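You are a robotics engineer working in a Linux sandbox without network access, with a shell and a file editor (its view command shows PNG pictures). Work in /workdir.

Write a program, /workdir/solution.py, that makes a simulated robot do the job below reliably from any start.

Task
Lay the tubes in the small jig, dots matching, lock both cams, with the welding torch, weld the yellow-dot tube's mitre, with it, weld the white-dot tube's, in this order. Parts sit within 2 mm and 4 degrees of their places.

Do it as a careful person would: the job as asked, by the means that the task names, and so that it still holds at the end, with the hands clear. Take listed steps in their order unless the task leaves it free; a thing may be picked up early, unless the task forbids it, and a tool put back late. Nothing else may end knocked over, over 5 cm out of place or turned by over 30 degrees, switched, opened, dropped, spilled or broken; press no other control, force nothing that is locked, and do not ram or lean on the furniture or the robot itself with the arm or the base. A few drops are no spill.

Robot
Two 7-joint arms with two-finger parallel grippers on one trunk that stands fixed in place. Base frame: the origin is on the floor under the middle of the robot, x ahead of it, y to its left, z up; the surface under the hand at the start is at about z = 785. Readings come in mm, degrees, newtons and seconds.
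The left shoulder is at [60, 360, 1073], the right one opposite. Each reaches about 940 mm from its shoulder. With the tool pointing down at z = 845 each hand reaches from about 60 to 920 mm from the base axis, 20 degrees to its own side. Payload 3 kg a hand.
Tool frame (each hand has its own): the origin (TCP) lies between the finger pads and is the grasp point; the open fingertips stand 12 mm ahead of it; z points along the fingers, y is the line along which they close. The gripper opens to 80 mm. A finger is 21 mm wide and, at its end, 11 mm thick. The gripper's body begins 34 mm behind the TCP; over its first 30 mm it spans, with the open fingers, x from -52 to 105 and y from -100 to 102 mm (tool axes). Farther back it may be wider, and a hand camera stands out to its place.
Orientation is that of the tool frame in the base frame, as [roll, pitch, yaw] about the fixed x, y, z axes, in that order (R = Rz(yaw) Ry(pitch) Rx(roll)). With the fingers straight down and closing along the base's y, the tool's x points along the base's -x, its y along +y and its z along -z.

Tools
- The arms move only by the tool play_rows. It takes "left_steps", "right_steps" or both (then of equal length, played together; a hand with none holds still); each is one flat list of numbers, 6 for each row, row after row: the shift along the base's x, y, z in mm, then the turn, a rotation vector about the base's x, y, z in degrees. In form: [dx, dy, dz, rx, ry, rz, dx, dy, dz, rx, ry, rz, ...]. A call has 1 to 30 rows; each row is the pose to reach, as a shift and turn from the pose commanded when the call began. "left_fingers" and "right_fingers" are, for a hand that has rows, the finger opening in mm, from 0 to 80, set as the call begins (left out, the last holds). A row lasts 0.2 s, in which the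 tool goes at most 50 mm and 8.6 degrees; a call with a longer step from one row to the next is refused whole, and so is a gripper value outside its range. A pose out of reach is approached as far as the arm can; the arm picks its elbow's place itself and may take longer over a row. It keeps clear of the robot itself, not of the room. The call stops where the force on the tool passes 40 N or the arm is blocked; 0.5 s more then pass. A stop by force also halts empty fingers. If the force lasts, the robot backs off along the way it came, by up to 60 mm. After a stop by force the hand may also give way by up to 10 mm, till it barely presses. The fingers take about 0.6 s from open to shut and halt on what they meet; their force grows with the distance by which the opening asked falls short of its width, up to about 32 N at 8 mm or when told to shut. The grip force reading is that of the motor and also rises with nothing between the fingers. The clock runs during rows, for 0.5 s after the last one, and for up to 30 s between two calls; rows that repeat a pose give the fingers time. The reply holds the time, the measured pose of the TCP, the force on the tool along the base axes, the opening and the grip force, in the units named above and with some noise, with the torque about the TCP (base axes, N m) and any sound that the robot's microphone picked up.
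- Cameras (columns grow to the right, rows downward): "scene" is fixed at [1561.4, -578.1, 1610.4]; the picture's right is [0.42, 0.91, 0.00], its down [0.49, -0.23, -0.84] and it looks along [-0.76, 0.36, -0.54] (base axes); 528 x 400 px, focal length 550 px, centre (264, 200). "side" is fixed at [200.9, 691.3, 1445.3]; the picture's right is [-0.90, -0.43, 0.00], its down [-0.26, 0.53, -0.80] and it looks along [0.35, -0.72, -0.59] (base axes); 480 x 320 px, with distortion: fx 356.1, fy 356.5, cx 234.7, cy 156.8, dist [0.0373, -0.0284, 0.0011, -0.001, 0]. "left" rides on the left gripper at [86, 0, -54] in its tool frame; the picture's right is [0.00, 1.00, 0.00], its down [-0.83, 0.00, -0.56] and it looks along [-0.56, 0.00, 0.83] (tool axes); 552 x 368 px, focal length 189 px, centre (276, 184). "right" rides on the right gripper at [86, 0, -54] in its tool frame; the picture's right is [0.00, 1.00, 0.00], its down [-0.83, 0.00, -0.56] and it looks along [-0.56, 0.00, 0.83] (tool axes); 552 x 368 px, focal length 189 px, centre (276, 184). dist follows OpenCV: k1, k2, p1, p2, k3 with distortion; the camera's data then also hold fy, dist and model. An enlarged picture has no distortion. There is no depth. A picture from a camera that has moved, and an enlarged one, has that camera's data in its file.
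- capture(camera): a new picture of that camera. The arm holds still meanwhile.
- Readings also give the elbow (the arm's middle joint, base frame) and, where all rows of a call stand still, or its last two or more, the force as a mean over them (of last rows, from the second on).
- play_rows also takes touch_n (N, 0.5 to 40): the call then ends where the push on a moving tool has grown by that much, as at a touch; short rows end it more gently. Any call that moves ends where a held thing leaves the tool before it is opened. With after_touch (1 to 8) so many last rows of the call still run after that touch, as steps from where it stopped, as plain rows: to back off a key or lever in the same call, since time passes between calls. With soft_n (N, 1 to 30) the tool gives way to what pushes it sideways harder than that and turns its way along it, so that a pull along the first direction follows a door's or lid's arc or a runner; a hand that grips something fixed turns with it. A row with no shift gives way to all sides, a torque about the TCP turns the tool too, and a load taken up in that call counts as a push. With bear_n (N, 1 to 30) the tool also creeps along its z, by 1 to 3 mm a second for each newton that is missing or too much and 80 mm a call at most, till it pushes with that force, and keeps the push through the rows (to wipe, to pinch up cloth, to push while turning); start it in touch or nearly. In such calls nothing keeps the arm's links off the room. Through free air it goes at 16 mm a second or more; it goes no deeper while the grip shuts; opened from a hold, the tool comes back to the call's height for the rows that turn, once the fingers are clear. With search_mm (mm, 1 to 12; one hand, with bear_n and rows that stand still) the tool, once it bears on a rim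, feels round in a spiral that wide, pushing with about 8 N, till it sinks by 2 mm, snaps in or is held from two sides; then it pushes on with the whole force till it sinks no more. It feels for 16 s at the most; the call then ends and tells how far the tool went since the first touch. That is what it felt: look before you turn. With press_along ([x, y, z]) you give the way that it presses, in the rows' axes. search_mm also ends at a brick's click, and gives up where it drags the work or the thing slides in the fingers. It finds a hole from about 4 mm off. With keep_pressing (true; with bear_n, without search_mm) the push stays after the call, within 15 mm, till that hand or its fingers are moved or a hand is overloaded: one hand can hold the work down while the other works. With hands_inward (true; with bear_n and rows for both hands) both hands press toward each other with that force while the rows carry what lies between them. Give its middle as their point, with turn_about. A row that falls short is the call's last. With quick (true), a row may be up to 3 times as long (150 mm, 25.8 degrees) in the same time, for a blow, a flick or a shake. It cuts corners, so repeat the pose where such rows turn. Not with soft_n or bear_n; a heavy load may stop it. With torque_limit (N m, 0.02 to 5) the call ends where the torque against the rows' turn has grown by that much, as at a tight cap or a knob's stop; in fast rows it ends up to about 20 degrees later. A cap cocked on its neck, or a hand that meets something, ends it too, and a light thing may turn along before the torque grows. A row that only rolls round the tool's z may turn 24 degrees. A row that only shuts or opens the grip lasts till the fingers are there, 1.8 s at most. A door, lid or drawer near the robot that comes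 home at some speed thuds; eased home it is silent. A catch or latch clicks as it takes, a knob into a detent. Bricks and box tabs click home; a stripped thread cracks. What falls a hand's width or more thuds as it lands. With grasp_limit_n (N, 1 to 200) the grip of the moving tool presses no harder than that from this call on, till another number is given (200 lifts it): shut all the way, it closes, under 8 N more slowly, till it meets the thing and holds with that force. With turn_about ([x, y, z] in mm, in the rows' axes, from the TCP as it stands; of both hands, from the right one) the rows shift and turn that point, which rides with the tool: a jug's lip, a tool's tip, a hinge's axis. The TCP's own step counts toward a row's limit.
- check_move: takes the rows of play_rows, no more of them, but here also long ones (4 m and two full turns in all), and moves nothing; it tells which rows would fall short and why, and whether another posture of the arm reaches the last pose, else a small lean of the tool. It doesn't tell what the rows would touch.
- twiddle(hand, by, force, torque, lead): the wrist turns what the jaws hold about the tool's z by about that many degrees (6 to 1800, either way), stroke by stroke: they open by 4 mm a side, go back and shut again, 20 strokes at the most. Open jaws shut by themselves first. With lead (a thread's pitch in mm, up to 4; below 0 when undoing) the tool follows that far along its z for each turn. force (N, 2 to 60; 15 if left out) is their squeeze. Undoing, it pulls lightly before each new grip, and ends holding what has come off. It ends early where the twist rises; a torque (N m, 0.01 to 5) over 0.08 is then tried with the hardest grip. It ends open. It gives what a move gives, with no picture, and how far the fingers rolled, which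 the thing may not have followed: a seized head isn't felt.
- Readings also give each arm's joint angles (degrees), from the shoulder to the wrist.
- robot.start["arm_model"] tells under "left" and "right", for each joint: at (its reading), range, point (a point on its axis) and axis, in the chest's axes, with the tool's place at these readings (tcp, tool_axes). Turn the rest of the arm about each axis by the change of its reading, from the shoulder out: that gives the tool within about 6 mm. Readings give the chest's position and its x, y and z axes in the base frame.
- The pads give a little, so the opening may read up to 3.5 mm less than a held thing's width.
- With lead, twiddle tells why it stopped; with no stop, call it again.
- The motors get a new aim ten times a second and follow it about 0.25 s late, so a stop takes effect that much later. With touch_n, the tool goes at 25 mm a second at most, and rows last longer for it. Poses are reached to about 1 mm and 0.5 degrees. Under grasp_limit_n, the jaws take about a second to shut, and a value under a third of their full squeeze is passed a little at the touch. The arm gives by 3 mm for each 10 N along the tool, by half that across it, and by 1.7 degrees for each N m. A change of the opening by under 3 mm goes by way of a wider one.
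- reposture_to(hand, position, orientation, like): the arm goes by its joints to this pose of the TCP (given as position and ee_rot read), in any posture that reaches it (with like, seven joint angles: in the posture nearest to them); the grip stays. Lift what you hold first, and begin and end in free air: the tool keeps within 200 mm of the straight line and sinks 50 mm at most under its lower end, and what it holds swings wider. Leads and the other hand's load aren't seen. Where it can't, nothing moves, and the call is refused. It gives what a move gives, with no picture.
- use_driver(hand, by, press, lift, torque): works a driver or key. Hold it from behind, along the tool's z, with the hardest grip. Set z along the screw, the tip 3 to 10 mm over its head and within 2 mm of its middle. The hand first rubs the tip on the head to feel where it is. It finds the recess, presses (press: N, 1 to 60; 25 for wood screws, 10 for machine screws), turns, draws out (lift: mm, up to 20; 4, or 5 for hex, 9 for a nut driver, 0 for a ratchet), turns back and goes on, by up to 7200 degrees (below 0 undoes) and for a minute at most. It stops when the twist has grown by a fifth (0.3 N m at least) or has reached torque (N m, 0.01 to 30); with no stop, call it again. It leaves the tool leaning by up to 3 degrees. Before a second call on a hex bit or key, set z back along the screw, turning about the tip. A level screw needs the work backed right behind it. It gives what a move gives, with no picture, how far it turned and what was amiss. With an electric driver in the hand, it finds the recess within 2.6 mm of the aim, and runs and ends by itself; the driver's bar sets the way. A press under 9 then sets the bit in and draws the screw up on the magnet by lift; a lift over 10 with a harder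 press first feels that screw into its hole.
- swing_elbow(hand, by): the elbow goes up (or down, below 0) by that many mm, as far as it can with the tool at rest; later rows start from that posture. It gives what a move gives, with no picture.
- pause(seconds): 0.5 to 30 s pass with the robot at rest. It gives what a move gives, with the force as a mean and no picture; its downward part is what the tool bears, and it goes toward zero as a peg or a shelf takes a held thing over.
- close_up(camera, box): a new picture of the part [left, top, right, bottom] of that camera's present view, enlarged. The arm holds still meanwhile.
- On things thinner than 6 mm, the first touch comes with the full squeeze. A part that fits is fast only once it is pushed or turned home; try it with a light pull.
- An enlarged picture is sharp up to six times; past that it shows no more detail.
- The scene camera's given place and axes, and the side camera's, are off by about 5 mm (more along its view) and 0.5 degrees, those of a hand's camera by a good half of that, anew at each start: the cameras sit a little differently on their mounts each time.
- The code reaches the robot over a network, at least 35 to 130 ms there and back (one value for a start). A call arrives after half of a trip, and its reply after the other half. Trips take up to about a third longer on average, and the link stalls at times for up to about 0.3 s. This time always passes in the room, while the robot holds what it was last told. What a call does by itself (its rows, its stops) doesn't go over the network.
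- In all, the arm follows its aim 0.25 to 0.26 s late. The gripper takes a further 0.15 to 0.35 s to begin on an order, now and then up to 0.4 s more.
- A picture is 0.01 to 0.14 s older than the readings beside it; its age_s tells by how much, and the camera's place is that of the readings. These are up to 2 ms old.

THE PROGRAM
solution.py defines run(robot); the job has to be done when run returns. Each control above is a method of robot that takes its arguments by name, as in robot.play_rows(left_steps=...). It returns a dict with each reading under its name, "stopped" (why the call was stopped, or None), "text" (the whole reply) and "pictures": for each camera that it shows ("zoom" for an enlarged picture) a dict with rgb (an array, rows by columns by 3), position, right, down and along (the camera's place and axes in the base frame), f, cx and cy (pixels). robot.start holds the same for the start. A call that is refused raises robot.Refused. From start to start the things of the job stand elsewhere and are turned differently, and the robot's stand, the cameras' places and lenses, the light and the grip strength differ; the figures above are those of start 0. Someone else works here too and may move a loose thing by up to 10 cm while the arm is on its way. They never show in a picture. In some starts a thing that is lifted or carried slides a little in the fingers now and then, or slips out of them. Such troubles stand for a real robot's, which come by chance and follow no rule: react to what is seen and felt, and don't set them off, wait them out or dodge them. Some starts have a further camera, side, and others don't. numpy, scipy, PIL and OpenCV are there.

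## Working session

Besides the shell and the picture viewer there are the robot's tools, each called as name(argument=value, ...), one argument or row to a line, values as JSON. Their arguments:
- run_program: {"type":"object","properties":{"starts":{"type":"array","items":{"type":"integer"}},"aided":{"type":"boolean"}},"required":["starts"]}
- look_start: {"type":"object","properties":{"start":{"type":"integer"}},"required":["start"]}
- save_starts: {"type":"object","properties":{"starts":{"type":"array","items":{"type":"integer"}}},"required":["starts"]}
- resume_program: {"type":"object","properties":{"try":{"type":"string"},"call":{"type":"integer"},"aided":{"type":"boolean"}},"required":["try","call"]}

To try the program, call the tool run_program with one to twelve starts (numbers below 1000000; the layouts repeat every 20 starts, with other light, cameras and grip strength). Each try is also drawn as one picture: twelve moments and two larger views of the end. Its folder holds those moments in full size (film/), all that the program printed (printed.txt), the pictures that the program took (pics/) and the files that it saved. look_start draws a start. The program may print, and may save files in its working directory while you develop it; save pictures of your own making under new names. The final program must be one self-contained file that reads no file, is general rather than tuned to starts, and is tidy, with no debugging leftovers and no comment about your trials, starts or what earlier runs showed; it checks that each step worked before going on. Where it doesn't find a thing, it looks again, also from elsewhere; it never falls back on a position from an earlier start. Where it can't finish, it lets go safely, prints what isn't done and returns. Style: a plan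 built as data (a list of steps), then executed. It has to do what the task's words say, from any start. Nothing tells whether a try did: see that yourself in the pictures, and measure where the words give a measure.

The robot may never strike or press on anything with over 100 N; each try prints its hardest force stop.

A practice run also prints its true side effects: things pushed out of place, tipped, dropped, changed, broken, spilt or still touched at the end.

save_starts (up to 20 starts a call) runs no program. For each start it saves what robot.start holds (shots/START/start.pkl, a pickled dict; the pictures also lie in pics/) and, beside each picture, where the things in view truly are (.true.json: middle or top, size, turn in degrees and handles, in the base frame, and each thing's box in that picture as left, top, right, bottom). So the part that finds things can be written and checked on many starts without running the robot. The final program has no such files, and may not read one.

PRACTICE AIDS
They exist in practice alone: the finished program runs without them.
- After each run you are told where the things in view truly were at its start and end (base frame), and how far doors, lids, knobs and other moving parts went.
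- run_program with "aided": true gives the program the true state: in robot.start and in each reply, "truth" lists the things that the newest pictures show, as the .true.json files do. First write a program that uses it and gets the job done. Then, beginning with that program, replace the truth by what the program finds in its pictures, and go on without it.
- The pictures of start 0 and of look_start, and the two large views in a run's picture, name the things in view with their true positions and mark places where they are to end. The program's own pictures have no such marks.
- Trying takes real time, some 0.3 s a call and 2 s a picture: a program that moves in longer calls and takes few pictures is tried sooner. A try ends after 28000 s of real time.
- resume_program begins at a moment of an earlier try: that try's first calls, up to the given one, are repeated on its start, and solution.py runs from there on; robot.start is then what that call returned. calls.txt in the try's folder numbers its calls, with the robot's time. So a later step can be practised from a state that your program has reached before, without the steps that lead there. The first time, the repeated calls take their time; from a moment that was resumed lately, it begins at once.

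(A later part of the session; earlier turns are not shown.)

```bash
cd /workdir && ls && wc -l src/*.py && cat build.sh && cat src/h_job.py
```

```text
beads.py
build.sh
d1.py
dev.py
e4.py
e6.py
ev.py
hook.py
kin.py
lg.py
lib1.py
lw.py
main.py
mont.py
old
pics
rebuild.py
rep.py
res.py
runs
shots
solution.py
src
stage1.py
start0
survey.py
t1.py
t10.py
t11.py
t12.py
t13.py
t14.py
t15.py
t16.py
t17.py
t18.py
t19.py
t2.py
t20.py
t21.py
t22.py
t23.py
t24.py
t25.py
t26.py
t27.py
t3.py
t4.py
t5.py
t6.py
t7.py
t8.py
t9.py
tacks.py
v
x1.py
x2.py
x3.py
x4.py
x5.py
x6.py
  102 src/a_core.py
  121 src/b_dots.py
   90 src/c_shapes.py
  131 src/d_parts.py
  109 src/e_torch.py
   55 src/f_jig.py
  176 src/g_arms.py
  640 src/h_job.py
 1424 total
#!/bin/bash
cd /workdir; cat src/[a-h]_*.py > main.py; cat main.py hook.py "$@" > solution.py; python3 -c "import solution"


# ---------------------------------------------------------------- the job

ATTEMPTS = 5
HANDLINGS = 30
PART_OPENING = 35.0
CARRY_HEIGHT = 52.0
FINGERTIP = 12.0
# The part of the table beside the jig where the parts lie, in the jig's frame.
FREE_X, FREE_Y = (-175.0, 115.0), (215.0, 620.0)
TORCH_GRIP = Pose([13.0, 0.0, 1.5], rotation(z=180))
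TWIST_PIVOT = np.array([-10.5, 0.0, -1.5])
TRIGGER_OPENING = 70.0
# Where a left finger waits, 3 mm off the trigger, in the torch's frame; it pushes along the tool's -y.
TRIGGER_SPOT = Pose([-14.0, 30.0, 2.0], rotation(z=-10) @ DOWN)
FINGER_IN_TOOL = Pose([-8.0, 32.0, 0.0])
TRIGGER_READY, TRIGGER_PRESSED = 4.2, 10.0
STAND_OFF = Pose([0.0, 0.0, -260.0])
TIP_HEIGHT = 1.5
SEAM_START, SEAM_END = 0.5, DIAGONAL - 2.0
# The arc must not burn between calls, so the rows of one call set the pace along a seam.
WELD_STEP = (SEAM_END - SEAM_START) / (MAX_ROWS - 2)


def torch_turn(heading, pitch, roll, lean=0.0):
    """Orientation of the torch: tail to `heading`, raised by `pitch`, trigger rolled under, tail leant right."""
    return rotation(z=heading) @ rotation(y=-pitch) @ rotation(x=180 + roll) @ rotation(y=lean)


class Job:
    def __init__(self, robot):
        self.rig = Rig(robot)
        self.left, self.right = self.rig.left, self.rig.right
        self.jig = None
        self.cable_on_jig = False
        self.places = {}
        self.seated = set()
        self.last_touched = []
        self.handlings_left = HANDLINGS
        self.torch_home = None
        self.torch_in_hand = None
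        self.screw_in_hand = None
        self.trigger_depth = TRIGGER_PRESSED

    # ------------------------------------------------------------ finding the jig

    def park(self, hand):
        hand.travel(Pose([540.0, 440.0 * hand.sign, CLEAR_Z + 150], DOWN))

    def find_jig(self):
        self.park(self.left)
        for x, y, yaw in [(560, -120, 20), (640, 40, 50), (450, -40, 0), (600, -320, -20)]:
            view = self.right.look(np.array([x, y, TABLE_Z]), 400, yaw, 12, radius=280)
            self.jig = search_jig(view, (x, y), 300, 300)
            if self.jig is not None:
                break
        else:
            raise Setback('the jig was not found')
        views = self.calibrate(self.right, [(210, 0, 35), (200, -50, 20), (190, 110, 20)])
        self.cable_on_jig = np.mean([cable_across(view, self.jig) for view in views]) > 0.5

    def calibrate(self, hand, viewpoints):
        """Measure the hand's camera and the jig together, with more pictures while they disagree."""
        middle, pictures = self.jig @ [0, 45, 0], []
        for extra_turn in (0, 25, -25):
            for distance, yaw, slant in viewpoints:
                pictures.append(hand.look(middle, distance, hand.azimuth(middle) + yaw + extra_turn, slant).picture)
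            result = calibrate(pictures, self.jig)
            if result is not None:
                hand.mount, self.jig = result
                return [View(picture, hand.mount) for picture in pictures]
        raise Setback("the jig's dots could not be measured")

    def clear_jig(self):
        """Get the right arm out of the way, and with it the torch's cable if that lies on the jig."""
        if self.cable_on_jig:
            self.take_torch()
        else:
            self.park(self.right)

    def measure_jig(self):
        self.calibrate(self.left, [(200, 60, 22), (220, 0, 45), (190, -55, 25), (190, -125, 20)])

    # ------------------------------------------------------------ finding the parts

    def other_parts(self, part):
        known = {**self.places, **{other: self.jig @ other.seat for other in self.seated}}
        return [pose for other, pose in known.items() if other is not part]

    def survey(self, part, middle, turn):
        """Look at a place from three sides and note the loose parts there; returns the pose of one, or None."""
        def possible(pose):
            x, y, _ = self.jig.inverse @ pose.p
            clear = all(axis_gap(pose, other) > SECTION - 5 for other in self.other_parts(part))
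            return clear and x < 150 and y > -120 and pose.p[2] > TABLE_Z + 9

        views = [self.left.look(middle, 370, yaw + turn, slant, radius=240)
                 for yaw, slant in [(-160, 25), (-90, 30), (20, 22)]]
        found = {other: search_part(views, other, middle) for other in PARTS if other not in self.seated}
        self.places.update({other: pose for other, pose in found.items() if pose})
        pose = self.places.pop(part, None)
        if pose and (self.jig.inverse @ pose.p)[1] > FREE_Y[0] + 10:
            return pose
        return search_fallen(views, part, middle, possible)

    def find_part(self, part):
        """Where a loose part lies: as seen earlier, or near where it was let go, on the table or on the jig."""
        pose = self.places.pop(part, None)
        for turn, middle in product((0, 35, -20), [*self.last_touched, self.jig @ [-20, 390, 15], self.jig @ [0, 130, 15]]):
            pose = pose or self.survey(part, middle, turn)
        if pose is None:
            raise Setback(f'the {part.name} was not found')
        self.last_touched = []
        return pose

    # ------------------------------------------------------------ putting a fallen or hemmed-in part right

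    def room(self, part, pose):
        """How far a part's axis is from the other parts and from the rim of the free table."""
        x, y, _ = (self.jig.inverse @ pose @ AXIS).T
        rims = [x.min() - FREE_X[0], FREE_X[1] - x.max(), y.min() - FREE_Y[0], FREE_Y[1] - y.max()]
        return min(rims + [axis_gap(pose, other) for other in self.other_parts(part)])

    def let_go(self, opening):
        self.left.set_fingers(opening)
        self.left.move(self.left.pose.raised(35), speed=15)
        self.last_touched = [self.left.pose.at_height(TABLE_Z + SECTION).p]

    def set_down(self, part, grip):
        """Put the held part on a free place of the table; returns its pose there, or None if it slipped."""
        def cost(spot):
            tool = spot @ grip
            effort = norm(tool.p - hand.pose.p) + abs(hand.wrist_roll(tool) + 45)
            return 0.02 * effort - min(self.room(part, spot), 70) - min(hand.spare_reach(tool), 50)

        hand = self.left
        spot = min((self.jig @ Pose([x, y, SECTION / 2 - PLATE_THICKNESS], rotation(z=yaw))
                    for x, y, yaw in product(range(-90, 41, 20), range(260, 561, 20), range(0, 360, 90))), key=cost)
        down, height = spot @ grip, min(hand.pose.p[2] + 62, CLEAR_Z - 15)
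        if hand.move(hand.pose.at_height(height), down.at_height(height), down.raised(25), speed=30):
            hand.feel_toward(down.raised(-3), 6)
        landed = hand.gap > SECTION - 3 and abs(hand.pose.p[2] - down.p[2]) < 5
        self.let_go(hand.gap + 10 if hand.gap > SECTION else PART_OPENING)
        return spot if landed else None

    def bear_along(self, touch, shift):
        """Set the shut fingertips on a part and draw them along while they bear down on it."""
        hand = self.left
        hand.move(touch.raised(30))
        hand.set_fingers(0)
        hand.move(touch.raised(6), exact=True)
        if hand.feel_toward(touch.raised(-4), 3, step=1.5) > 1.5:
            hand.follow([hand.pose.shifted(share * shift) for share in np.linspace(-0.1, 1, 16).clip(0)], bear_n=6)
        hand.move(hand.pose.shifted(6 * unit(shift)).raised(40))

    def rearrange(self, part, pose):
        """Take a part to a free place and, if its dot isn't up, tip it over one edge; drag it if it can't be gripped."""
        hand, lying = self.left, frame_along(pose.p, pose.R[:, 0])
        _, dot_aside, dot_up = lying.R.T @ pose.R[:, 2]
        width = SECTION * (abs(dot_aside) + abs(dot_up))
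        side = min((0, 180), key=lambda side: abs(hand.wrist_roll(Pose(pose.p, rotation(z=lying.yaw + side) @ DOWN)) + 45))
        upright = rotation(z=lying.yaw + side) @ DOWN
        hand.untwist()
        for along in (0, 30, -30):
            hold = Pose(lying @ [along, 0, 0], upright).raised(FINGERTIP - 1)
            hand.travel(hold.raised(40), fingers=width + 11)
            if hand.feel_toward(hold, 8, step=5) < 5:
                hand.set_fingers(0)
                if SECTION - 3 < hand.gap < DIAGONAL + 2:
                    break
                hand.set_fingers(width + 11)
        else:
            shift = max((rotation(z=angle) @ [30, 0, 0] for angle in range(0, 360, 30)),
                        key=lambda shift: self.room(part, pose.shifted(shift)))
            hand.move(hand.pose.raised(40))
            self.bear_along(Pose(pose.p, upright).raised(width / 2 + FINGERTIP), shift)
            self.last_touched = [pose.p + shift]
            return
        spot = self.set_down(part, lying.inverse @ hand.pose)
        if spot and dot_up < 0.3 and width < SECTION + 6:
            way = -1 if dot_aside > 0 else 1
            edge = spot @ Pose([0, way * SECTION / 2, SECTION / 2], rotation(x=-16 * way))
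            self.bear_along(edge @ Pose([0, way, FINGERTIP], rotation(z=side) @ DOWN), 21 * way * spot.R[:, 1])

    # ------------------------------------------------------------ laying the parts

    def choose_grip(self, part, pose):
        """Tool pose in the part's frame; it leans toward the shoulder where the seat is far off."""
        def grip(side, lean):
            along = 0.0 if part is BAR else -8.0 - lean
            return Pose([along, 0.0, 11.5], rotation(y=-lean) @ rotation(z=side) @ DOWN)

        seat = self.jig @ part.seat
        side = min((0, 180) if part is BAR else (0,), key=lambda side: max(
            abs(self.left.wrist_roll(place @ grip(side, 0)) + 45) for place in (pose, seat)))
        lean = next((lean for lean in range(0, 15, 2) if self.left.spare_reach(seat @ grip(side, lean)) > 20), 15)
        return grip(side, lean)

    def pick_part(self, part, pose):
        """Take hold of a part after a last look at it; returns the grip, or None if it isn't held."""
        hand, grip = self.left, self.choose_grip(part, pose)
        hand.untwist()
        above = (pose @ grip).raised(32)
        if not hand.travel(above, fingers=PART_OPENING):
            if not (hand.straighten(above.raised(120)) and hand.move(above)):
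                return None
        pose = sight_part(hand.picture(), part, pose)
        if pose is None:
            return None
        hand.move((pose @ grip).raised(20), exact=True)
        if hand.feel_toward(pose @ grip, 8, step=5) > 3:
            return None
        hand.set_fingers(0)
        if abs(hand.gap - SECTION) > 3:
            hand.set_fingers(PART_OPENING)
            return None
        return pose.inverse @ hand.pose

    def holds_part(self):
        return abs(self.left.gap - SECTION) < 3

    def look_at_grip(self, part, grip):
        """The grip as the camera sees it now."""
        view = self.left.picture()
        pose = self.left.pose @ grip.inverse
        pose, _ = fit([Edges(view, 4.0)], part.shape, pose, (4, 0, 2, 0, 3, 0), grip.p)
        pose, quality = fit([Edges(view, 1.2)], part.shape, pose, (1, 0.3, 0.7, 0.3, 1, 0.2), grip.p)
        return pose.inverse @ self.left.pose

    def seat_part(self, part, grip):
        """Carry the held part to its slot and lower it in; False if it didn't go down."""
        hand, seat = self.left, self.jig @ part.seat
        back = self.jig.R[:, 1]
        lead, slack = (2.5, 2.5) if part is BAR else (5.0, 1.5)
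        over = (seat @ grip).shifted(lead * back).raised(CARRY_HEIGHT)
        hand.move(hand.pose.at_height(over.p[2]), over, speed=35)
        for shift in (0.0, -1.2, 1.2):
            if not self.holds_part():
                return False
            grip = self.look_at_grip(part, grip)
            down = (seat @ grip).shifted((slack + shift) * back)
            near = down.shifted((lead - slack) * back)
            if hand.move(near.raised(35), near.raised(20), down.raised(20), speed=10, exact=True, touch_n=10):
                if hand.feel_toward(down.raised(-2), 10) < 4:
                    if part is BAR:
                        hand.feel_toward(hand.pose.shifted(-(slack + shift + 1.5) * back).raised(0.5), 4, step=1.5)
                    return True
            hand.move(over, speed=15)
        return False

    def is_seated(self, part, view):
        seat = self.jig @ part.seat
        pose = sight_part(view, part, seat)
        if pose is None:
            return False
        x, y, _ = self.jig.inverse @ pose.p - part.seat.p
        return abs(x) < 2.0 and -2.0 < y < (2.0 if part is BAR else 4.5) and seat.gap_to(pose)[1] < 3

    def lay_from(self, part, pose):
        """Take a part that lies dot up to its slot; False if it isn't there afterwards."""
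        grip = self.pick_part(part, pose)
        if grip is None:
            self.last_touched = [pose.p]
            return False
        if not self.seat_part(part, grip) and self.holds_part():
            self.set_down(part, grip)
            self.restore_parts()
            return False
        self.let_go(PART_OPENING)
        return self.is_seated(part, self.left.picture())

    def lay(self, part):
        tried = None
        while self.handlings_left > 0:
            self.handlings_left -= 1
            pose = self.find_part(part)
            if pose.R[2, 2] < 0.98 or (tried and norm(pose.p - tried.p) < 4):
                self.rearrange(part, pose)
                tried = None
            elif self.lay_from(part, pose):
                self.seated.add(part)
                self.last_touched = []
                return
            else:
                tried = pose
        raise Setback(f'the {part.name} could not be seated')

    def stray_parts(self):
        """The laid parts that none of three looks shows in their places."""
        unseen = [part for part in PARTS if part in self.seated]
        for yaw, slant in [(-90, 45), (-60, 25), (-125, 25)]:
            if unseen:
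                view = self.left.look(self.jig @ [0, 40, SECTION], 170, yaw, slant)
                unseen = [part for part in unseen if not self.is_seated(part, view)]
        return unseen

    def restore_parts(self):
        for part in self.stray_parts():
            self.seated.discard(part)
< truncated lines 374-402 >
...f'the {cam.colour} cam did not lock')

    def check_parts(self):
        strays = self.stray_parts()
        if strays:
            raise Setback(f'the {strays[0].name} is off its place')

    # ------------------------------------------------------------ handling the torch

    def find_torch(self):
        middle = self.jig @ [-30, -230, 15]
        for yaw, slant in [(20, 8), (80, 15), (-40, 15)]:
            view = self.right.look(middle, 400, yaw, slant, radius=290)
            pose, quality = search_torch([view], middle, 220, 240)
            if quality > 0.42:
                return pose
        return None

    def holds_torch(self):
        return self.torch_in_hand is not None and abs(self.right.gap - 2 * HANDLE_RADIUS + 2.5) < 4

    def pick_torch(self):
        hand = self.right
        self.torch_in_hand = self.screw_in_hand = None
        self.park(self.left)
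        pose = self.find_torch()
        if pose is None:
            return
        pose = Pose(pose.p, torch_turn(pose.yaw, 0, 0))
        hand.travel((pose @ TORCH_GRIP).raised(55), fingers=60)
        view = hand.picture()
        pose, _ = fit([Edges(view, 3.0)], HANDLE, pose, (4, 3, 0, 0, 0, 2))
        pose, quality = fit([Edges(view, 1.5)], HANDLE, pose, (2, 1, 0, 0, 0, 0.5))
        if quality < 0.4:
            return
        hand.move((pose @ TORCH_GRIP).raised(35))
        if hand.feel_toward(pose @ TORCH_GRIP, 10, step=5) < 4:
            hand.set_fingers(0)
            self.torch_in_hand = TORCH_GRIP.inverse
        if self.holds_torch():
            self.torch_home = self.torch_home or pose
            hand.move(*self.lifting_path(pose), speed=22, turn=6)
        if not self.holds_torch():
            hand.set_fingers(60)

    def lifting_path(self, rest):
        """Tool poses that raise the torch and only then stand it up, so that its cable unwinds."""
        place, heading = (rest @ TORCH_GRIP).p, rest.yaw
        stages = [(50, heading, 4, 0), (130, heading, 8, 0), (200, heading, 14, 40),
                  (250, heading - 5, 22, 80), (330, self.jig.yaw + 14, 44, 90)]
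        return [Pose(place + [0, 0, rise], torch_turn(*angles) @ TORCH_GRIP.R) for rise, *angles in stages]

    def track_torch(self):
        """Follow the torch in the fingers by the screw on its handle; False if it has to be measured anew."""
        pivot = Pose(TWIST_PIVOT)
        view = View(self.right.picture().picture, self.right.mount, pivot.inverse @ CAMERA_IN_TOOL)
        before, seen = self.screw_in_hand, find_screw(view)
        self.screw_in_hand = seen
        if seen is None:
            return False
        if before is not None:
            eye, ray = view.pose.p, unit(seen - view.pose.p)
            swung = eye - ray * (ray @ eye + np.sqrt(max((ray @ eye) ** 2 - eye @ eye + before @ before, 0)))
            if abs(swung[1] - before[1]) < 1.2 and norm(swung - seen) < 1.3:
                swing = Pose(R=Rotation.from_rotvec(np.cross(unit(before), unit(swung))).as_matrix())
                self.torch_in_hand, self.screw_in_hand = pivot @ swing @ pivot.inverse @ self.torch_in_hand, swung
                return True
        square = pivot.inverse @ TORCH_GRIP.inverse
        along, _, aside = square @ SCREW
        slide = np.sqrt(max(seen[0] ** 2 + seen[2] ** 2 - aside ** 2, 0)) - along
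        twist = bearing([along + slide, aside]) - bearing(seen[[0, 2]])
        self.torch_in_hand = (pivot @ Pose(R=rotation(y=twist)) @ Pose(R=rotation(z=bearing([along, seen[1]])))
                              @ square.shifted([slide, 0, 0]))
        return False

    def take_torch(self):
        for _ in range(ATTEMPTS):
            if not self.holds_torch():
                self.pick_torch()
        if not self.holds_torch():
            raise Setback('the torch could not be picked up')

    @property
    def twist(self):
        """Degrees by which the torch has turned in the fingers, its nozzle toward the right hand's camera."""
        return bearing([-self.torch_in_hand.R[0, 0], self.torch_in_hand.R[2, 0]])

    @property
    def tip(self):
        return self.right.pose @ self.torch_in_hand @ WIRE_TIP

    def torch_at(self, tip, turn):
        """Tool pose that puts the wire's tip at a point."""
        return Pose(tip, turn) @ Pose(-WIRE_TIP) @ self.torch_in_hand.inverse

    def put_torch_back(self):
        if not self.holds_torch():
            return
        hand, down = self.right, self.torch_home @ TORCH_GRIP
        self.park(self.left)
        hand.move(*self.lifting_path(self.torch_home)[:0:-1], down.raised(90), speed=22, turn=6)
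        hand.feel_toward(down.raised(-2), 15, step=5)
        hand.set_fingers(60)
        self.torch_in_hand = None
        hand.move(hand.pose.raised(100), speed=25)

    def withdraw(self):
        self.park(self.left)
        self.park(self.right)

    def free_left_hand(self):
        """After a setback: leave the torch, or lower and release what the left hand holds."""
        hand = self.left
        if hand.pose.R[2, 2] > -0.4:
            self.back_away()
        elif hand.gap > 10 and hand.reading('grip_force') > 10:
            hand.feel_toward(hand.pose.at_height(TABLE_Z + FINGERTIP), 6, step=5)
            self.let_go(hand.gap + 10)

    # ------------------------------------------------------------ welding

    def seam_point(self, part, along, height=TIP_HEIGHT):
        """A point over the top of a tube's mitre, `along` mm from the frame's outer corner."""
        inward = along / np.sqrt(2)
        return self.jig @ [np.sign(part.seat.p[0]) * (80 - inward), inward - 12.5, SECTION + height]

    def welding_turn(self, part):
        """The stance of the torch that strains its cable least while both hands reach the whole seam."""
        def cost(stance):
            heading, pitch, lean = stance
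            torches = [Pose(self.seam_point(part, along), turn(stance)) @ Pose(-WIRE_TIP) for along in (-5, DIAGONAL)]
            spare = min(min(self.right.spare_reach(torch @ self.torch_in_hand.inverse),
                            self.left.spare_reach(torch @ TRIGGER_SPOT @ FINGER_IN_TOOL.inverse)) for torch in torches)
            return pitch + abs(lean - 6 + 0.6 * self.twist) + 0.6 * abs(heading - 12) + 10 * max(20 - spare, 0)

        def turn(stance):
            return torch_turn(self.jig.yaw + stance[0], stance[1], 90, stance[2])

        return turn(min(product(range(0, 25, 4), range(44, 69, 4), range(-6, 19, 3)), key=cost))

    def face_torch(self, goal, opening):
        """Bring the left hand level with the torch, then straight toward it until 50 mm short of a pose."""
        hand, far = self.left, goal @ STAND_OFF
        hand.move(Pose(far.p, hand.pose.R), fingers=opening)
        return hand.reposture(far, [100, 80, -105]) and hand.move(goal @ Pose([0, 0, -50]), speed=35)

    def back_away(self):
        """Draw the level left hand straight back from the torch and turn its fingers down."""
        hand = self.left
        hand.move(hand.pose @ STAND_OFF, speed=30)
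        hand.straighten(Pose(hand.pose.p, rotation(z=-60) @ DOWN))

    def square_torch(self):
        """Push the torch's tail back with the left fingertips, after the cable has turned it in the fingers."""
        goal = self.right.pose @ TORCH_GRIP.inverse @ Pose([56.0, 0.0, HANDLE_RADIUS + 8], DOWN)
        if self.face_torch(goal, 0):
            self.left.feel_toward(goal, 14, step=4)
        self.back_away()
        self.torch_in_hand, self.screw_in_hand = TORCH_GRIP.inverse, None
        self.track_torch()

    def hover(self, part):
        """Hold the torch over a seam until it rests in the fingers; False if it doesn't."""
        spot = self.seam_point(part, DIAGONAL / 2, 40)
        self.track_torch()
        for _ in range(ATTEMPTS):
            station = self.torch_at(spot, self.welding_turn(part))
            if not self.right.move(station, speed=25, turn=5) or not self.holds_torch():
                return False
            tracked = self.track_torch()
            if self.screw_in_hand is None or self.twist > 8:
                self.square_torch()
            elif tracked and norm(self.tip - spot) < 6:
                return True
        return False

    def measure_tip(self):
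        """Refine how the torch sits in the right hand from two views by the left camera; False if it can't."""
        hand, torch = self.left, self.right.pose @ self.torch_in_hand
        middle = torch @ (WIRE_TIP - 45 * NOZZLE_AXIS)
        hand.untwist()
        views = [hand.look(middle, 325, hand.azimuth(middle) + yaw, 52, radius=80, above=0) for yaw in (12, -48)]
        if not self.track_torch() or norm(self.tip - torch @ WIRE_TIP) > 1.5:
            return False
        for blur, shape, scale in [(6.0, SWAN_NECK, 1.0), (3.0, SWAN_NECK, 0.4), (1.5, NOZZLE, 0.15)]:
            edges = [Edges(view, blur) for view in views]
            torch, _ = fit(edges, shape, torch, scale * np.array([2.5, 0, 0, 2, 1.5, 1.2]), TORCH_GRIP.p)
        if min(match([one], NOZZLE, torch) for one in edges) < 0.3:
            return False
        self.torch_in_hand = self.right.pose.inverse @ torch
        return True

    def trigger_pose(self, push, turn=None):
        """Left tool pose with the trigger pushed; the right fingers centre the handle exactly."""
        torch = self.torch_in_hand.shifted([0, -(self.torch_in_hand @ TORCH_GRIP.p)[1], 0])
        spot = self.right.pose @ torch @ TRIGGER_SPOT
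        return Pose(spot.p, spot.R if turn is None else turn) @ FINGER_IN_TOOL.inverse @ Pose([0, -push, 0])

    def guide_torch(self, shifts, pushes):
        """Shift both hands together, row by row, with the trigger pushed as listed."""
        left = [self.trigger_pose(push, self.left.pose.R).shifted(shift) for push, shift in zip(pushes, shifts)]
        return self.rig.play({self.right: [self.right.pose.shifted(shift) for shift in shifts], self.left: left})

    def line_up(self, part, along):
        """Bring the tip to a spot of the seam, arriving in the direction of travel as the joints stick a little."""
        spot = self.seam_point(part, along)
        run_up = spot - self.seam_point(part, along - 6)
        for tolerance in (0.0, 0.6, 0.7, 0.8, 1.0, 1.2, 1.5):
            if not self.track_torch() or not self.holds_torch():
                return False
            miss = spot - self.tip
            if norm(miss * [1, 1, 0.4]) < tolerance:
                return True
            way = np.linspace(np.zeros(3), miss - run_up, int(min(norm(miss) / 3, 20)) + 3)[1:]
            if not self.guide_torch([*way, *np.linspace(miss - run_up, miss, 7)[1:]],
                                    [2.0] * len(way) + [*np.linspace(2.0, TRIGGER_READY, 6)]):
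                return False
        return False

    def weld_run(self, part, start, end):
        """One pull of the trigger along a stretch of a seam; the push is deepened if the switch didn't click."""
        spots = np.r_[np.linspace(start, end, round((end - start) / WELD_STEP) + 1), end]
        pushes = [self.trigger_depth + 1] + [self.trigger_depth] * (len(spots) - 2) + [TRIGGER_READY]
        self.guide_torch([self.seam_point(part, spot) - self.seam_point(part, start) for spot in spots], pushes)
        if 'click' not in self.rig.readings['text']:
            self.trigger_depth += 0.8

    def weld_stretches(self, part, stretches):
        """Lay a left finger on the trigger and weld stretches of a seam; False if no run was made."""
        turn, runs = (self.right.pose @ self.torch_in_hand).R, 0
        if self.right.move(self.torch_at(self.seam_point(part, stretches[0][0], 12), turn), speed=10, touch_n=5):
            rest = self.trigger_pose(0)
            if self.face_torch(rest, TRIGGER_OPENING) and self.left.feel_toward(rest, 5, step=5) < 3:
                while runs < len(stretches) and self.line_up(part, stretches[runs][0]):
                    self.weld_run(part, *stretches[runs])
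                    runs += 1
                self.left.move(self.left.pose @ Pose([0, TRIGGER_READY, 0]))
            self.back_away()
        self.right.move(self.right.pose.raised(30), self.right.pose.shifted([0, -90, 50]), speed=20)
        return runs > 0

    def bare_stretches(self, part):
        """The stretches of a seam that show no bead from either of two sides."""
        spots = np.arange(1.0, DIAGONAL - 1)
        seam = np.array([self.seam_point(part, spot, 0.5) for spot in spots])
        covered = np.zeros(len(spots), bool)
        for yaw, slant in [(-90, 36), (-60, 28)]:
            covered |= bead_shows(self.left.look(seam.mean(0), 220, yaw, slant, radius=30), seam)
            gaps = np.flatnonzero(np.diff(np.r_[True, covered, True])).reshape(-1, 2)
            stretches = [(spots[first] - 0.5, spots[past - 1] - 0.7) for first, past in gaps if past - first > 2]
            if not stretches:
                break
        self.left.move(self.left.pose.shifted([0, 150, 80]))
        return stretches

    def weld(self, part):
        stretches, failures = [(SEAM_START, SEAM_END)], 0
        for _ in range(ATTEMPTS + 2):
            self.take_torch()
            if self.hover(part) and self.measure_tip() and self.weld_stretches(part, stretches):
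                stretches = self.bare_stretches(part)
                if not stretches:
                    return
            else:
                failures += 1
                if failures % 2 == 0:
                    self.put_torch_back()
        raise Setback(f"the {part.name}'s mitre could not be welded")


PLAN = [
    ('find the jig', Job.find_jig),
    ('clear the way to the jig', Job.clear_jig),
    ('measure the jig', Job.measure_jig),
    ('lay the red-dot bar', Job.lay, BAR),
    ('lay the yellow-dot tube', Job.lay, YELLOW),
    ('lay the white-dot tube', Job.lay, WHITE),
    ('put back any part that was knocked', Job.restore_parts),
    ('lock the yellow cam', Job.lock, YELLOW_CAM),
    ('lock the white cam', Job.lock, WHITE_CAM),
    ('check the parts', Job.check_parts),
    ('take the torch', Job.take_torch),
    ("weld the yellow-dot tube's mitre", Job.weld, YELLOW),
    ("weld the white-dot tube's mitre", Job.weld, WHITE),
    ('put the torch back', Job.put_torch_back),
    ('take the hands clear', Job.withdraw),
]
WIND_DOWN = [
    ('free the left hand', Job.free_left_hand),
    *PLAN[-2:],
]


def perform(job, title, action, *arguments):
    """Run one step; False if it failed."""
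    try:
        action(job, *arguments)
    except (Setback, job.rig.robot.Refused) as reason:
        print(f'Could not {title}: {reason}.')
        return False
    return True


def run(robot):
    job = Job(robot)
    for number, step in enumerate(PLAN):
        if not perform(job, *step):
            for closing_step in WIND_DOWN:
                perform(job, *closing_step)
            print('Not done: ' + '; '.join(title for title, *_ in PLAN[number:max(number + 1, len(PLAN) - 2)]) + '.')
            return
    print('The job is done.')
```

```bash
cd /workdir && sed -n 268,312p src/h_job.py && cat src/a_core.py src/g_arms.py
```

```text
            self.restore_parts()
            return False
        self.let_go(PART_OPENING)
        return self.is_seated(part, self.left.picture())

    def lay(self, part):
        tried = None
        while self.handlings_left > 0:
            self.handlings_left -= 1
            pose = self.find_part(part)
            if pose.R[2, 2] < 0.98 or (tried and norm(pose.p - tried.p) < 4):
                self.rearrange(part, pose)
                tried = None
            elif self.lay_from(part, pose):
                self.seated.add(part)
                self.last_touched = []
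                return
            else:
                tried = pose
        raise Setback(f'the {part.name} could not be seated')

    def stray_parts(self):
        """The laid parts that none of three looks shows in their places."""
        unseen = [part for part in PARTS if part in self.seated]
        for yaw, slant in [(-90, 45), (-60, 25), (-125, 25)]:
            if unseen:
                view = self.left.look(self.jig @ [0, 40, SECTION], 170, yaw, slant)
                unseen = [part for part in unseen if not self.is_seated(part, view)]
        return unseen

    def restore_parts(self):
        for part in self.stray_parts():
            self.seated.discard(part)
            self.last_touched = [self.jig @ part.seat.p]
            self.lay(part)

    # ------------------------------------------------------------ locking the cams

    def lock(self, cam):
        hand = self.left

        def grip(angle):
            return self.jig @ cam.knob(angle) @ Pose([0, 0, 3.5], rotation(z=90 - 90 * cam.side) @ DOWN)

        def seen_angle():
from itertools import product

import cv2
import numpy as np
from scipy.optimize import least_squares
from scipy.spatial.transform import Rotation


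# ---------------------------------------------------------------- geometry

def rotation(x=0.0, y=0.0, z=0.0):
    """Matrix of a rotation vector given in degrees."""
    return Rotation.from_rotvec([x, y, z], degrees=True).as_matrix()


def rotation_vector(matrix):
    return Rotation.from_matrix(matrix).as_rotvec(degrees=True)


def norm(vector):
    return float(np.linalg.norm(vector))


def unit(vectors):
    vectors = np.asarray(vectors, float)
    return vectors / np.maximum(np.linalg.norm(vectors, axis=-1, keepdims=True), 1e-9)


def wrap(angle):
    return (angle + 180.0) % 360.0 - 180.0


def bearing(vector):
    return float(np.degrees(np.arctan2(vector[1], vector[0])))


class Pose:
    """A rigid frame; `pose @ other` chains frames or maps points."""

    def __init__(self, p=(0.0, 0.0, 0.0), R=None):
        self.p = np.array(p, float)
        self.R = np.eye(3) if R is None else R

    def __matmul__(self, other):
        if isinstance(other, Pose):
            return Pose(self.p + self.R @ other.p, self.R @ other.R)
        return np.asarray(other, float) @ self.R.T + self.p

    @property
    def inverse(self):
        return Pose(-self.R.T @ self.p, self.R.T)

    @property
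    def yaw(self):
        return bearing(self.R[:, 0])

    def shifted(self, vector):
        return Pose(self.p + vector, self.R)

    def raised(self, dz):
        return self.shifted([0.0, 0.0, dz])

    def at_height(self, z):
        return self.raised(z - self.p[2])

    def gap_to(self, other):
        """Distance in mm and angle in degrees to another pose."""
        return norm(other.p - self.p), norm(rotation_vector(other.R @ self.R.T))


DOWN = np.diag([-1.0, 1.0, -1.0])
CAMERA_PITCH = 34.2
CAMERA_IN_TOOL = Pose([86.0, 0.0, -54.4], rotation(y=-CAMERA_PITCH) @ rotation(z=90))


# ---------------------------------------------------------------- pictures

class View:
    """A picture with its camera, corrected by `mount`: shift, turn and focal error."""

    def __init__(self, picture, mount, stated=None):
        self.picture = picture
        self.rgb = picture['rgb']
        stated = stated or Pose(picture['position'], np.c_[picture['right'], picture['down'], picture['along']])
        self.pose = stated @ Pose(mount[:3], rotation(*mount[3:6]))
        self.f = picture['f'] * (1.0 + mount[6] / 100.0)
        self.centre = np.array([picture['cx'], picture['cy']])

    def project(self, points):
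        local = (np.asarray(points, float) - self.pose.p) @ self.pose.R
        return local[..., :2] / np.maximum(local[..., 2:], 1e-3) * self.f + self.centre

    def rays(self, pixels):
        flat = (np.asarray(pixels, float) - self.centre) / self.f
        return unit(np.concatenate([flat, np.ones_like(flat[..., :1])], -1) @ self.pose.R.T)

    def sample(self, image, points):
        """Values of an image of this view at 3-D points; zero outside the picture."""
        pixels = (self.project(points) - 0.5).astype(np.float32)
        grid = pixels.reshape(-1, pixels.shape[-2], 2)
        values = cv2.remap(image, grid, None, cv2.INTER_LINEAR)
        return values.reshape(pixels.shape[:-1] + image.shape[2:])


# ---------------------------------------------------------------- the arms

class Setback(Exception):
    """A step could not be done."""


MAX_ROWS = 30
CLEAR_Z = TABLE_Z + 120.0
WRIST = np.array([0.0, 0.0, -207.0])


def viewpoint(target, distance, yaw, slant, above):
    """Tool pose whose camera sees `target` `slant` degrees off the vertical and `above` its own axis."""
    R = rotation(z=yaw) @ rotation(y=CAMERA_PITCH - slant - above) @ DOWN
    sight = rotation(z=yaw) @ rotation(y=-slant) @ [0.0, 0.0, -1.0]
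    return Pose(target - distance * sight - R @ CAMERA_IN_TOOL.p, R)


class Rig:
    """The robot and its latest readings."""

    def __init__(self, robot):
        self.robot, self.readings = robot, robot.start
        self.left, self.right = Hand(self, 'left'), Hand(self, 'right')

    def play(self, paths, **options):
        """Run one call along {hand: poses}; False if it was stopped."""
        for hand, poses in paths.items():
            now = hand.pose
            rows = [np.r_[pose.p - now.p, rotation_vector(pose.R @ now.R.T)] for pose in poses]
            options[hand.side + '_steps'] = np.concatenate(rows).tolist()
        self.readings = self.robot.play_rows(**options)
        return not self.readings['stopped']


class Hand:
    """One arm with its gripper and camera."""

    def __init__(self, rig, side):
        self.rig, self.side, self.sign = rig, side, 1 if side == 'left' else -1
        self.shoulder = np.array(rig.readings['chest position']) + [60.0, 360.0 * self.sign, 0.0]
        self.mount = np.zeros(7)

    def reading(self, name):
        return self.rig.readings[f'{self.side}_{name}']

    @property
    def pose(self):
        turn = Rotation.from_euler('xyz', self.reading('ee_rot'), degrees=True)
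        return Pose(self.reading('position'), turn.as_matrix())

    @property
    def gap(self):
        return self.reading('finger_gap')

    def azimuth(self, point):
        return bearing(point - self.shoulder)

    def wrist_roll(self, pose):
        """About what the last joint reads at a pose, within the turn that it can make."""
        return wrap(self.sign * (bearing(pose.R[:, 1]) - 90 - self.azimuth(pose.p)) + 45) - 45

    def spare_reach(self, pose):
        """How far, in mm, the arm is from being stretched at a pose."""
        wrist = pose @ WRIST - self.shoulder
        along = wrist @ pose.R[:, 2]
        return 719.0 - np.hypot(along, norm(wrist - along * pose.R[:, 2]) - 88.0)

    def route(self, goals, speed, turn):
        """Rows through the goals, easing into each, the way round that the wrist allows."""
        start, rows = self.pose, []
        joint = self.reading('joint angles')[6]
        roll = joint + wrap(self.wrist_roll(start) - joint)
        for goal in goals:
            spin = wrap(bearing(goal.R[:, 1]) - bearing(start.R[:, 1]))
            roll += self.sign * (spin - self.azimuth(goal.p) + self.azimuth(start.p))
            if abs(spin) > 30:
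                unwind = 360 * round((self.wrist_roll(goal) - roll) / 360)
                roll, spin = roll + unwind, spin + self.sign * unwind
            tilt = rotation_vector(rotation(z=-spin) @ goal.R @ start.R.T)
            count = int(1.5 * max(norm(goal.p - start.p) / speed, (abs(spin) + norm(tilt)) / turn)) + 1
            for t in np.arange(1, count + 1) / count:
                s = t * t * (3 - 2 * t)
                rows.append(Pose(start.p + s * (goal.p - start.p),
                                 rotation(z=s * spin) @ rotation(*(s * tilt)) @ start.R))
            start = goal
        return rows

    def follow(self, rows, fingers=None, **options):
        """Play any number of rows; False if they were stopped or the arm fell well short."""
        if fingers is not None:
            options[self.side + '_fingers'] = fingers
        calls = -(-len(rows) // MAX_ROWS)
        size = -(-len(rows) // calls)
        for first in range(0, len(rows), size):
            chunk = rows[first:first + size]
            distance, angle = self.pose.gap_to(chunk[0])
            if distance > 49 or angle > 8.5:
                chunk = (self.route(chunk[:1], 45, 8) + chunk[1:])[:MAX_ROWS]
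            if not self.rig.play({self: chunk}, **options) or not self.is_at(chunk[-1], 15, 8):
                return False
        return True

    def is_at(self, pose, distance, angle):
        return all(np.less(self.pose.gap_to(pose), (distance, angle)))

    def move(self, *goals, speed=45.0, turn=8.0, exact=False, **options):
        """Go through the goals in straight lines; False if the hand didn't get there."""
        arrived = self.follow(self.route(goals, speed, turn) + [goals[-1]], **options)
        for _ in range(2 if exact else 0):
            if arrived and not self.is_at(goals[-1], 0.4, 0.2):
                arrived = self.follow([goals[-1]] * 2, **options)
        return arrived

    def feel_toward(self, goal, force, step=3.0):
        """Go slowly toward a pose till something is touched; returns the distance left."""
        start = self.pose
        count = int(norm(goal.p - start.p) / step) + 1
        self.follow([Pose(start.p + (goal.p - start.p) * (k + 1) / count, goal.R) for k in range(count)],
                    touch_n=force)
        return norm(goal.p - self.pose.p)

    def set_fingers(self, opening):
        self.follow([self.pose] * 4, fingers=opening)

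    def travel(self, goal, **options):
        """Take the empty hand to a pose, passing over what stands on the table."""
        start = self.pose
        stops = [pose.at_height(CLEAR_Z) for pose in (start, goal) if pose.p[2] < CLEAR_Z - 5]
        arrived = self.move(*stops, goal, **options)
        if self.rig.readings['stopped']:
            raise Setback(f'the {self.side} arm met something on its way')
        return arrived

    def reposture(self, goal, wrist):
        """Reach a pose by way of the joints, elbow on top and the last three near `wrist`; False if refused."""
        like = [-self.sign * self.azimuth(goal @ WRIST), 20, 0, 110, *wrist]
        try:
            self.rig.readings = self.rig.robot.reposture_to(
                hand=self.side, position=goal.p.tolist(), like=like,
                orientation=Rotation.from_matrix(goal.R).as_euler('xyz', degrees=True).tolist())
        except self.rig.robot.Refused:
            return False
        return True

    def straighten(self, goal):
        """Reach a pose high up, fingers down, in the arm's plain posture; False if refused."""
        self.move(self.pose.at_height(max(self.pose.p[2], goal.p[2])))
        return self.reposture(goal, [0, 55, self.wrist_roll(goal)])

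    def untwist(self):
        """Bring the shoulder back to its plain posture if it has wound up."""
        if abs(self.reading('joint angles')[2]) > 60:
            self.straighten(self.pose.at_height(max(self.pose.p[2], CLEAR_Z + 100)))

    def picture(self, around=None, radius=0.0):
        """A view from rest: the whole picture, or enlarged to a ball round a point."""
        self.rig.readings = self.rig.robot.pause(seconds=0.5)
        if around is None:
            return View(self.rig.robot.capture(camera=self.side)['pictures'][self.side], self.mount)
        ball = (self.pose @ CAMERA_IN_TOOL).inverse @ (around + radius * np.vstack([np.eye(3), -np.eye(3)]))
        pixels = np.clip(ball[:, :2] / np.maximum(ball[:, 2:], 1) * 189.3 + [276, 184], 0, [552, 368])
        if np.ptp(pixels, axis=0).min() < 20:
            return self.picture()
        box = np.r_[pixels.min(0), pixels.max(0)].astype(int).tolist()
        return View(self.rig.robot.close_up(camera=self.side, box=box)['pictures']['zoom'], self.mount)

    def look(self, target, distance, yaw, slant, radius=None, above=15.0):
        """Go to a viewpoint, drawn in if it is out of reach, and take a picture."""
        goal = viewpoint(target, distance, yaw, slant, above)
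        while self.spare_reach(goal) < 20:
            goal = goal.shifted(10 * unit(self.shoulder - goal.p))
        self.travel(goal)
        return self.picture(target, radius) if radius else self.picture()
```

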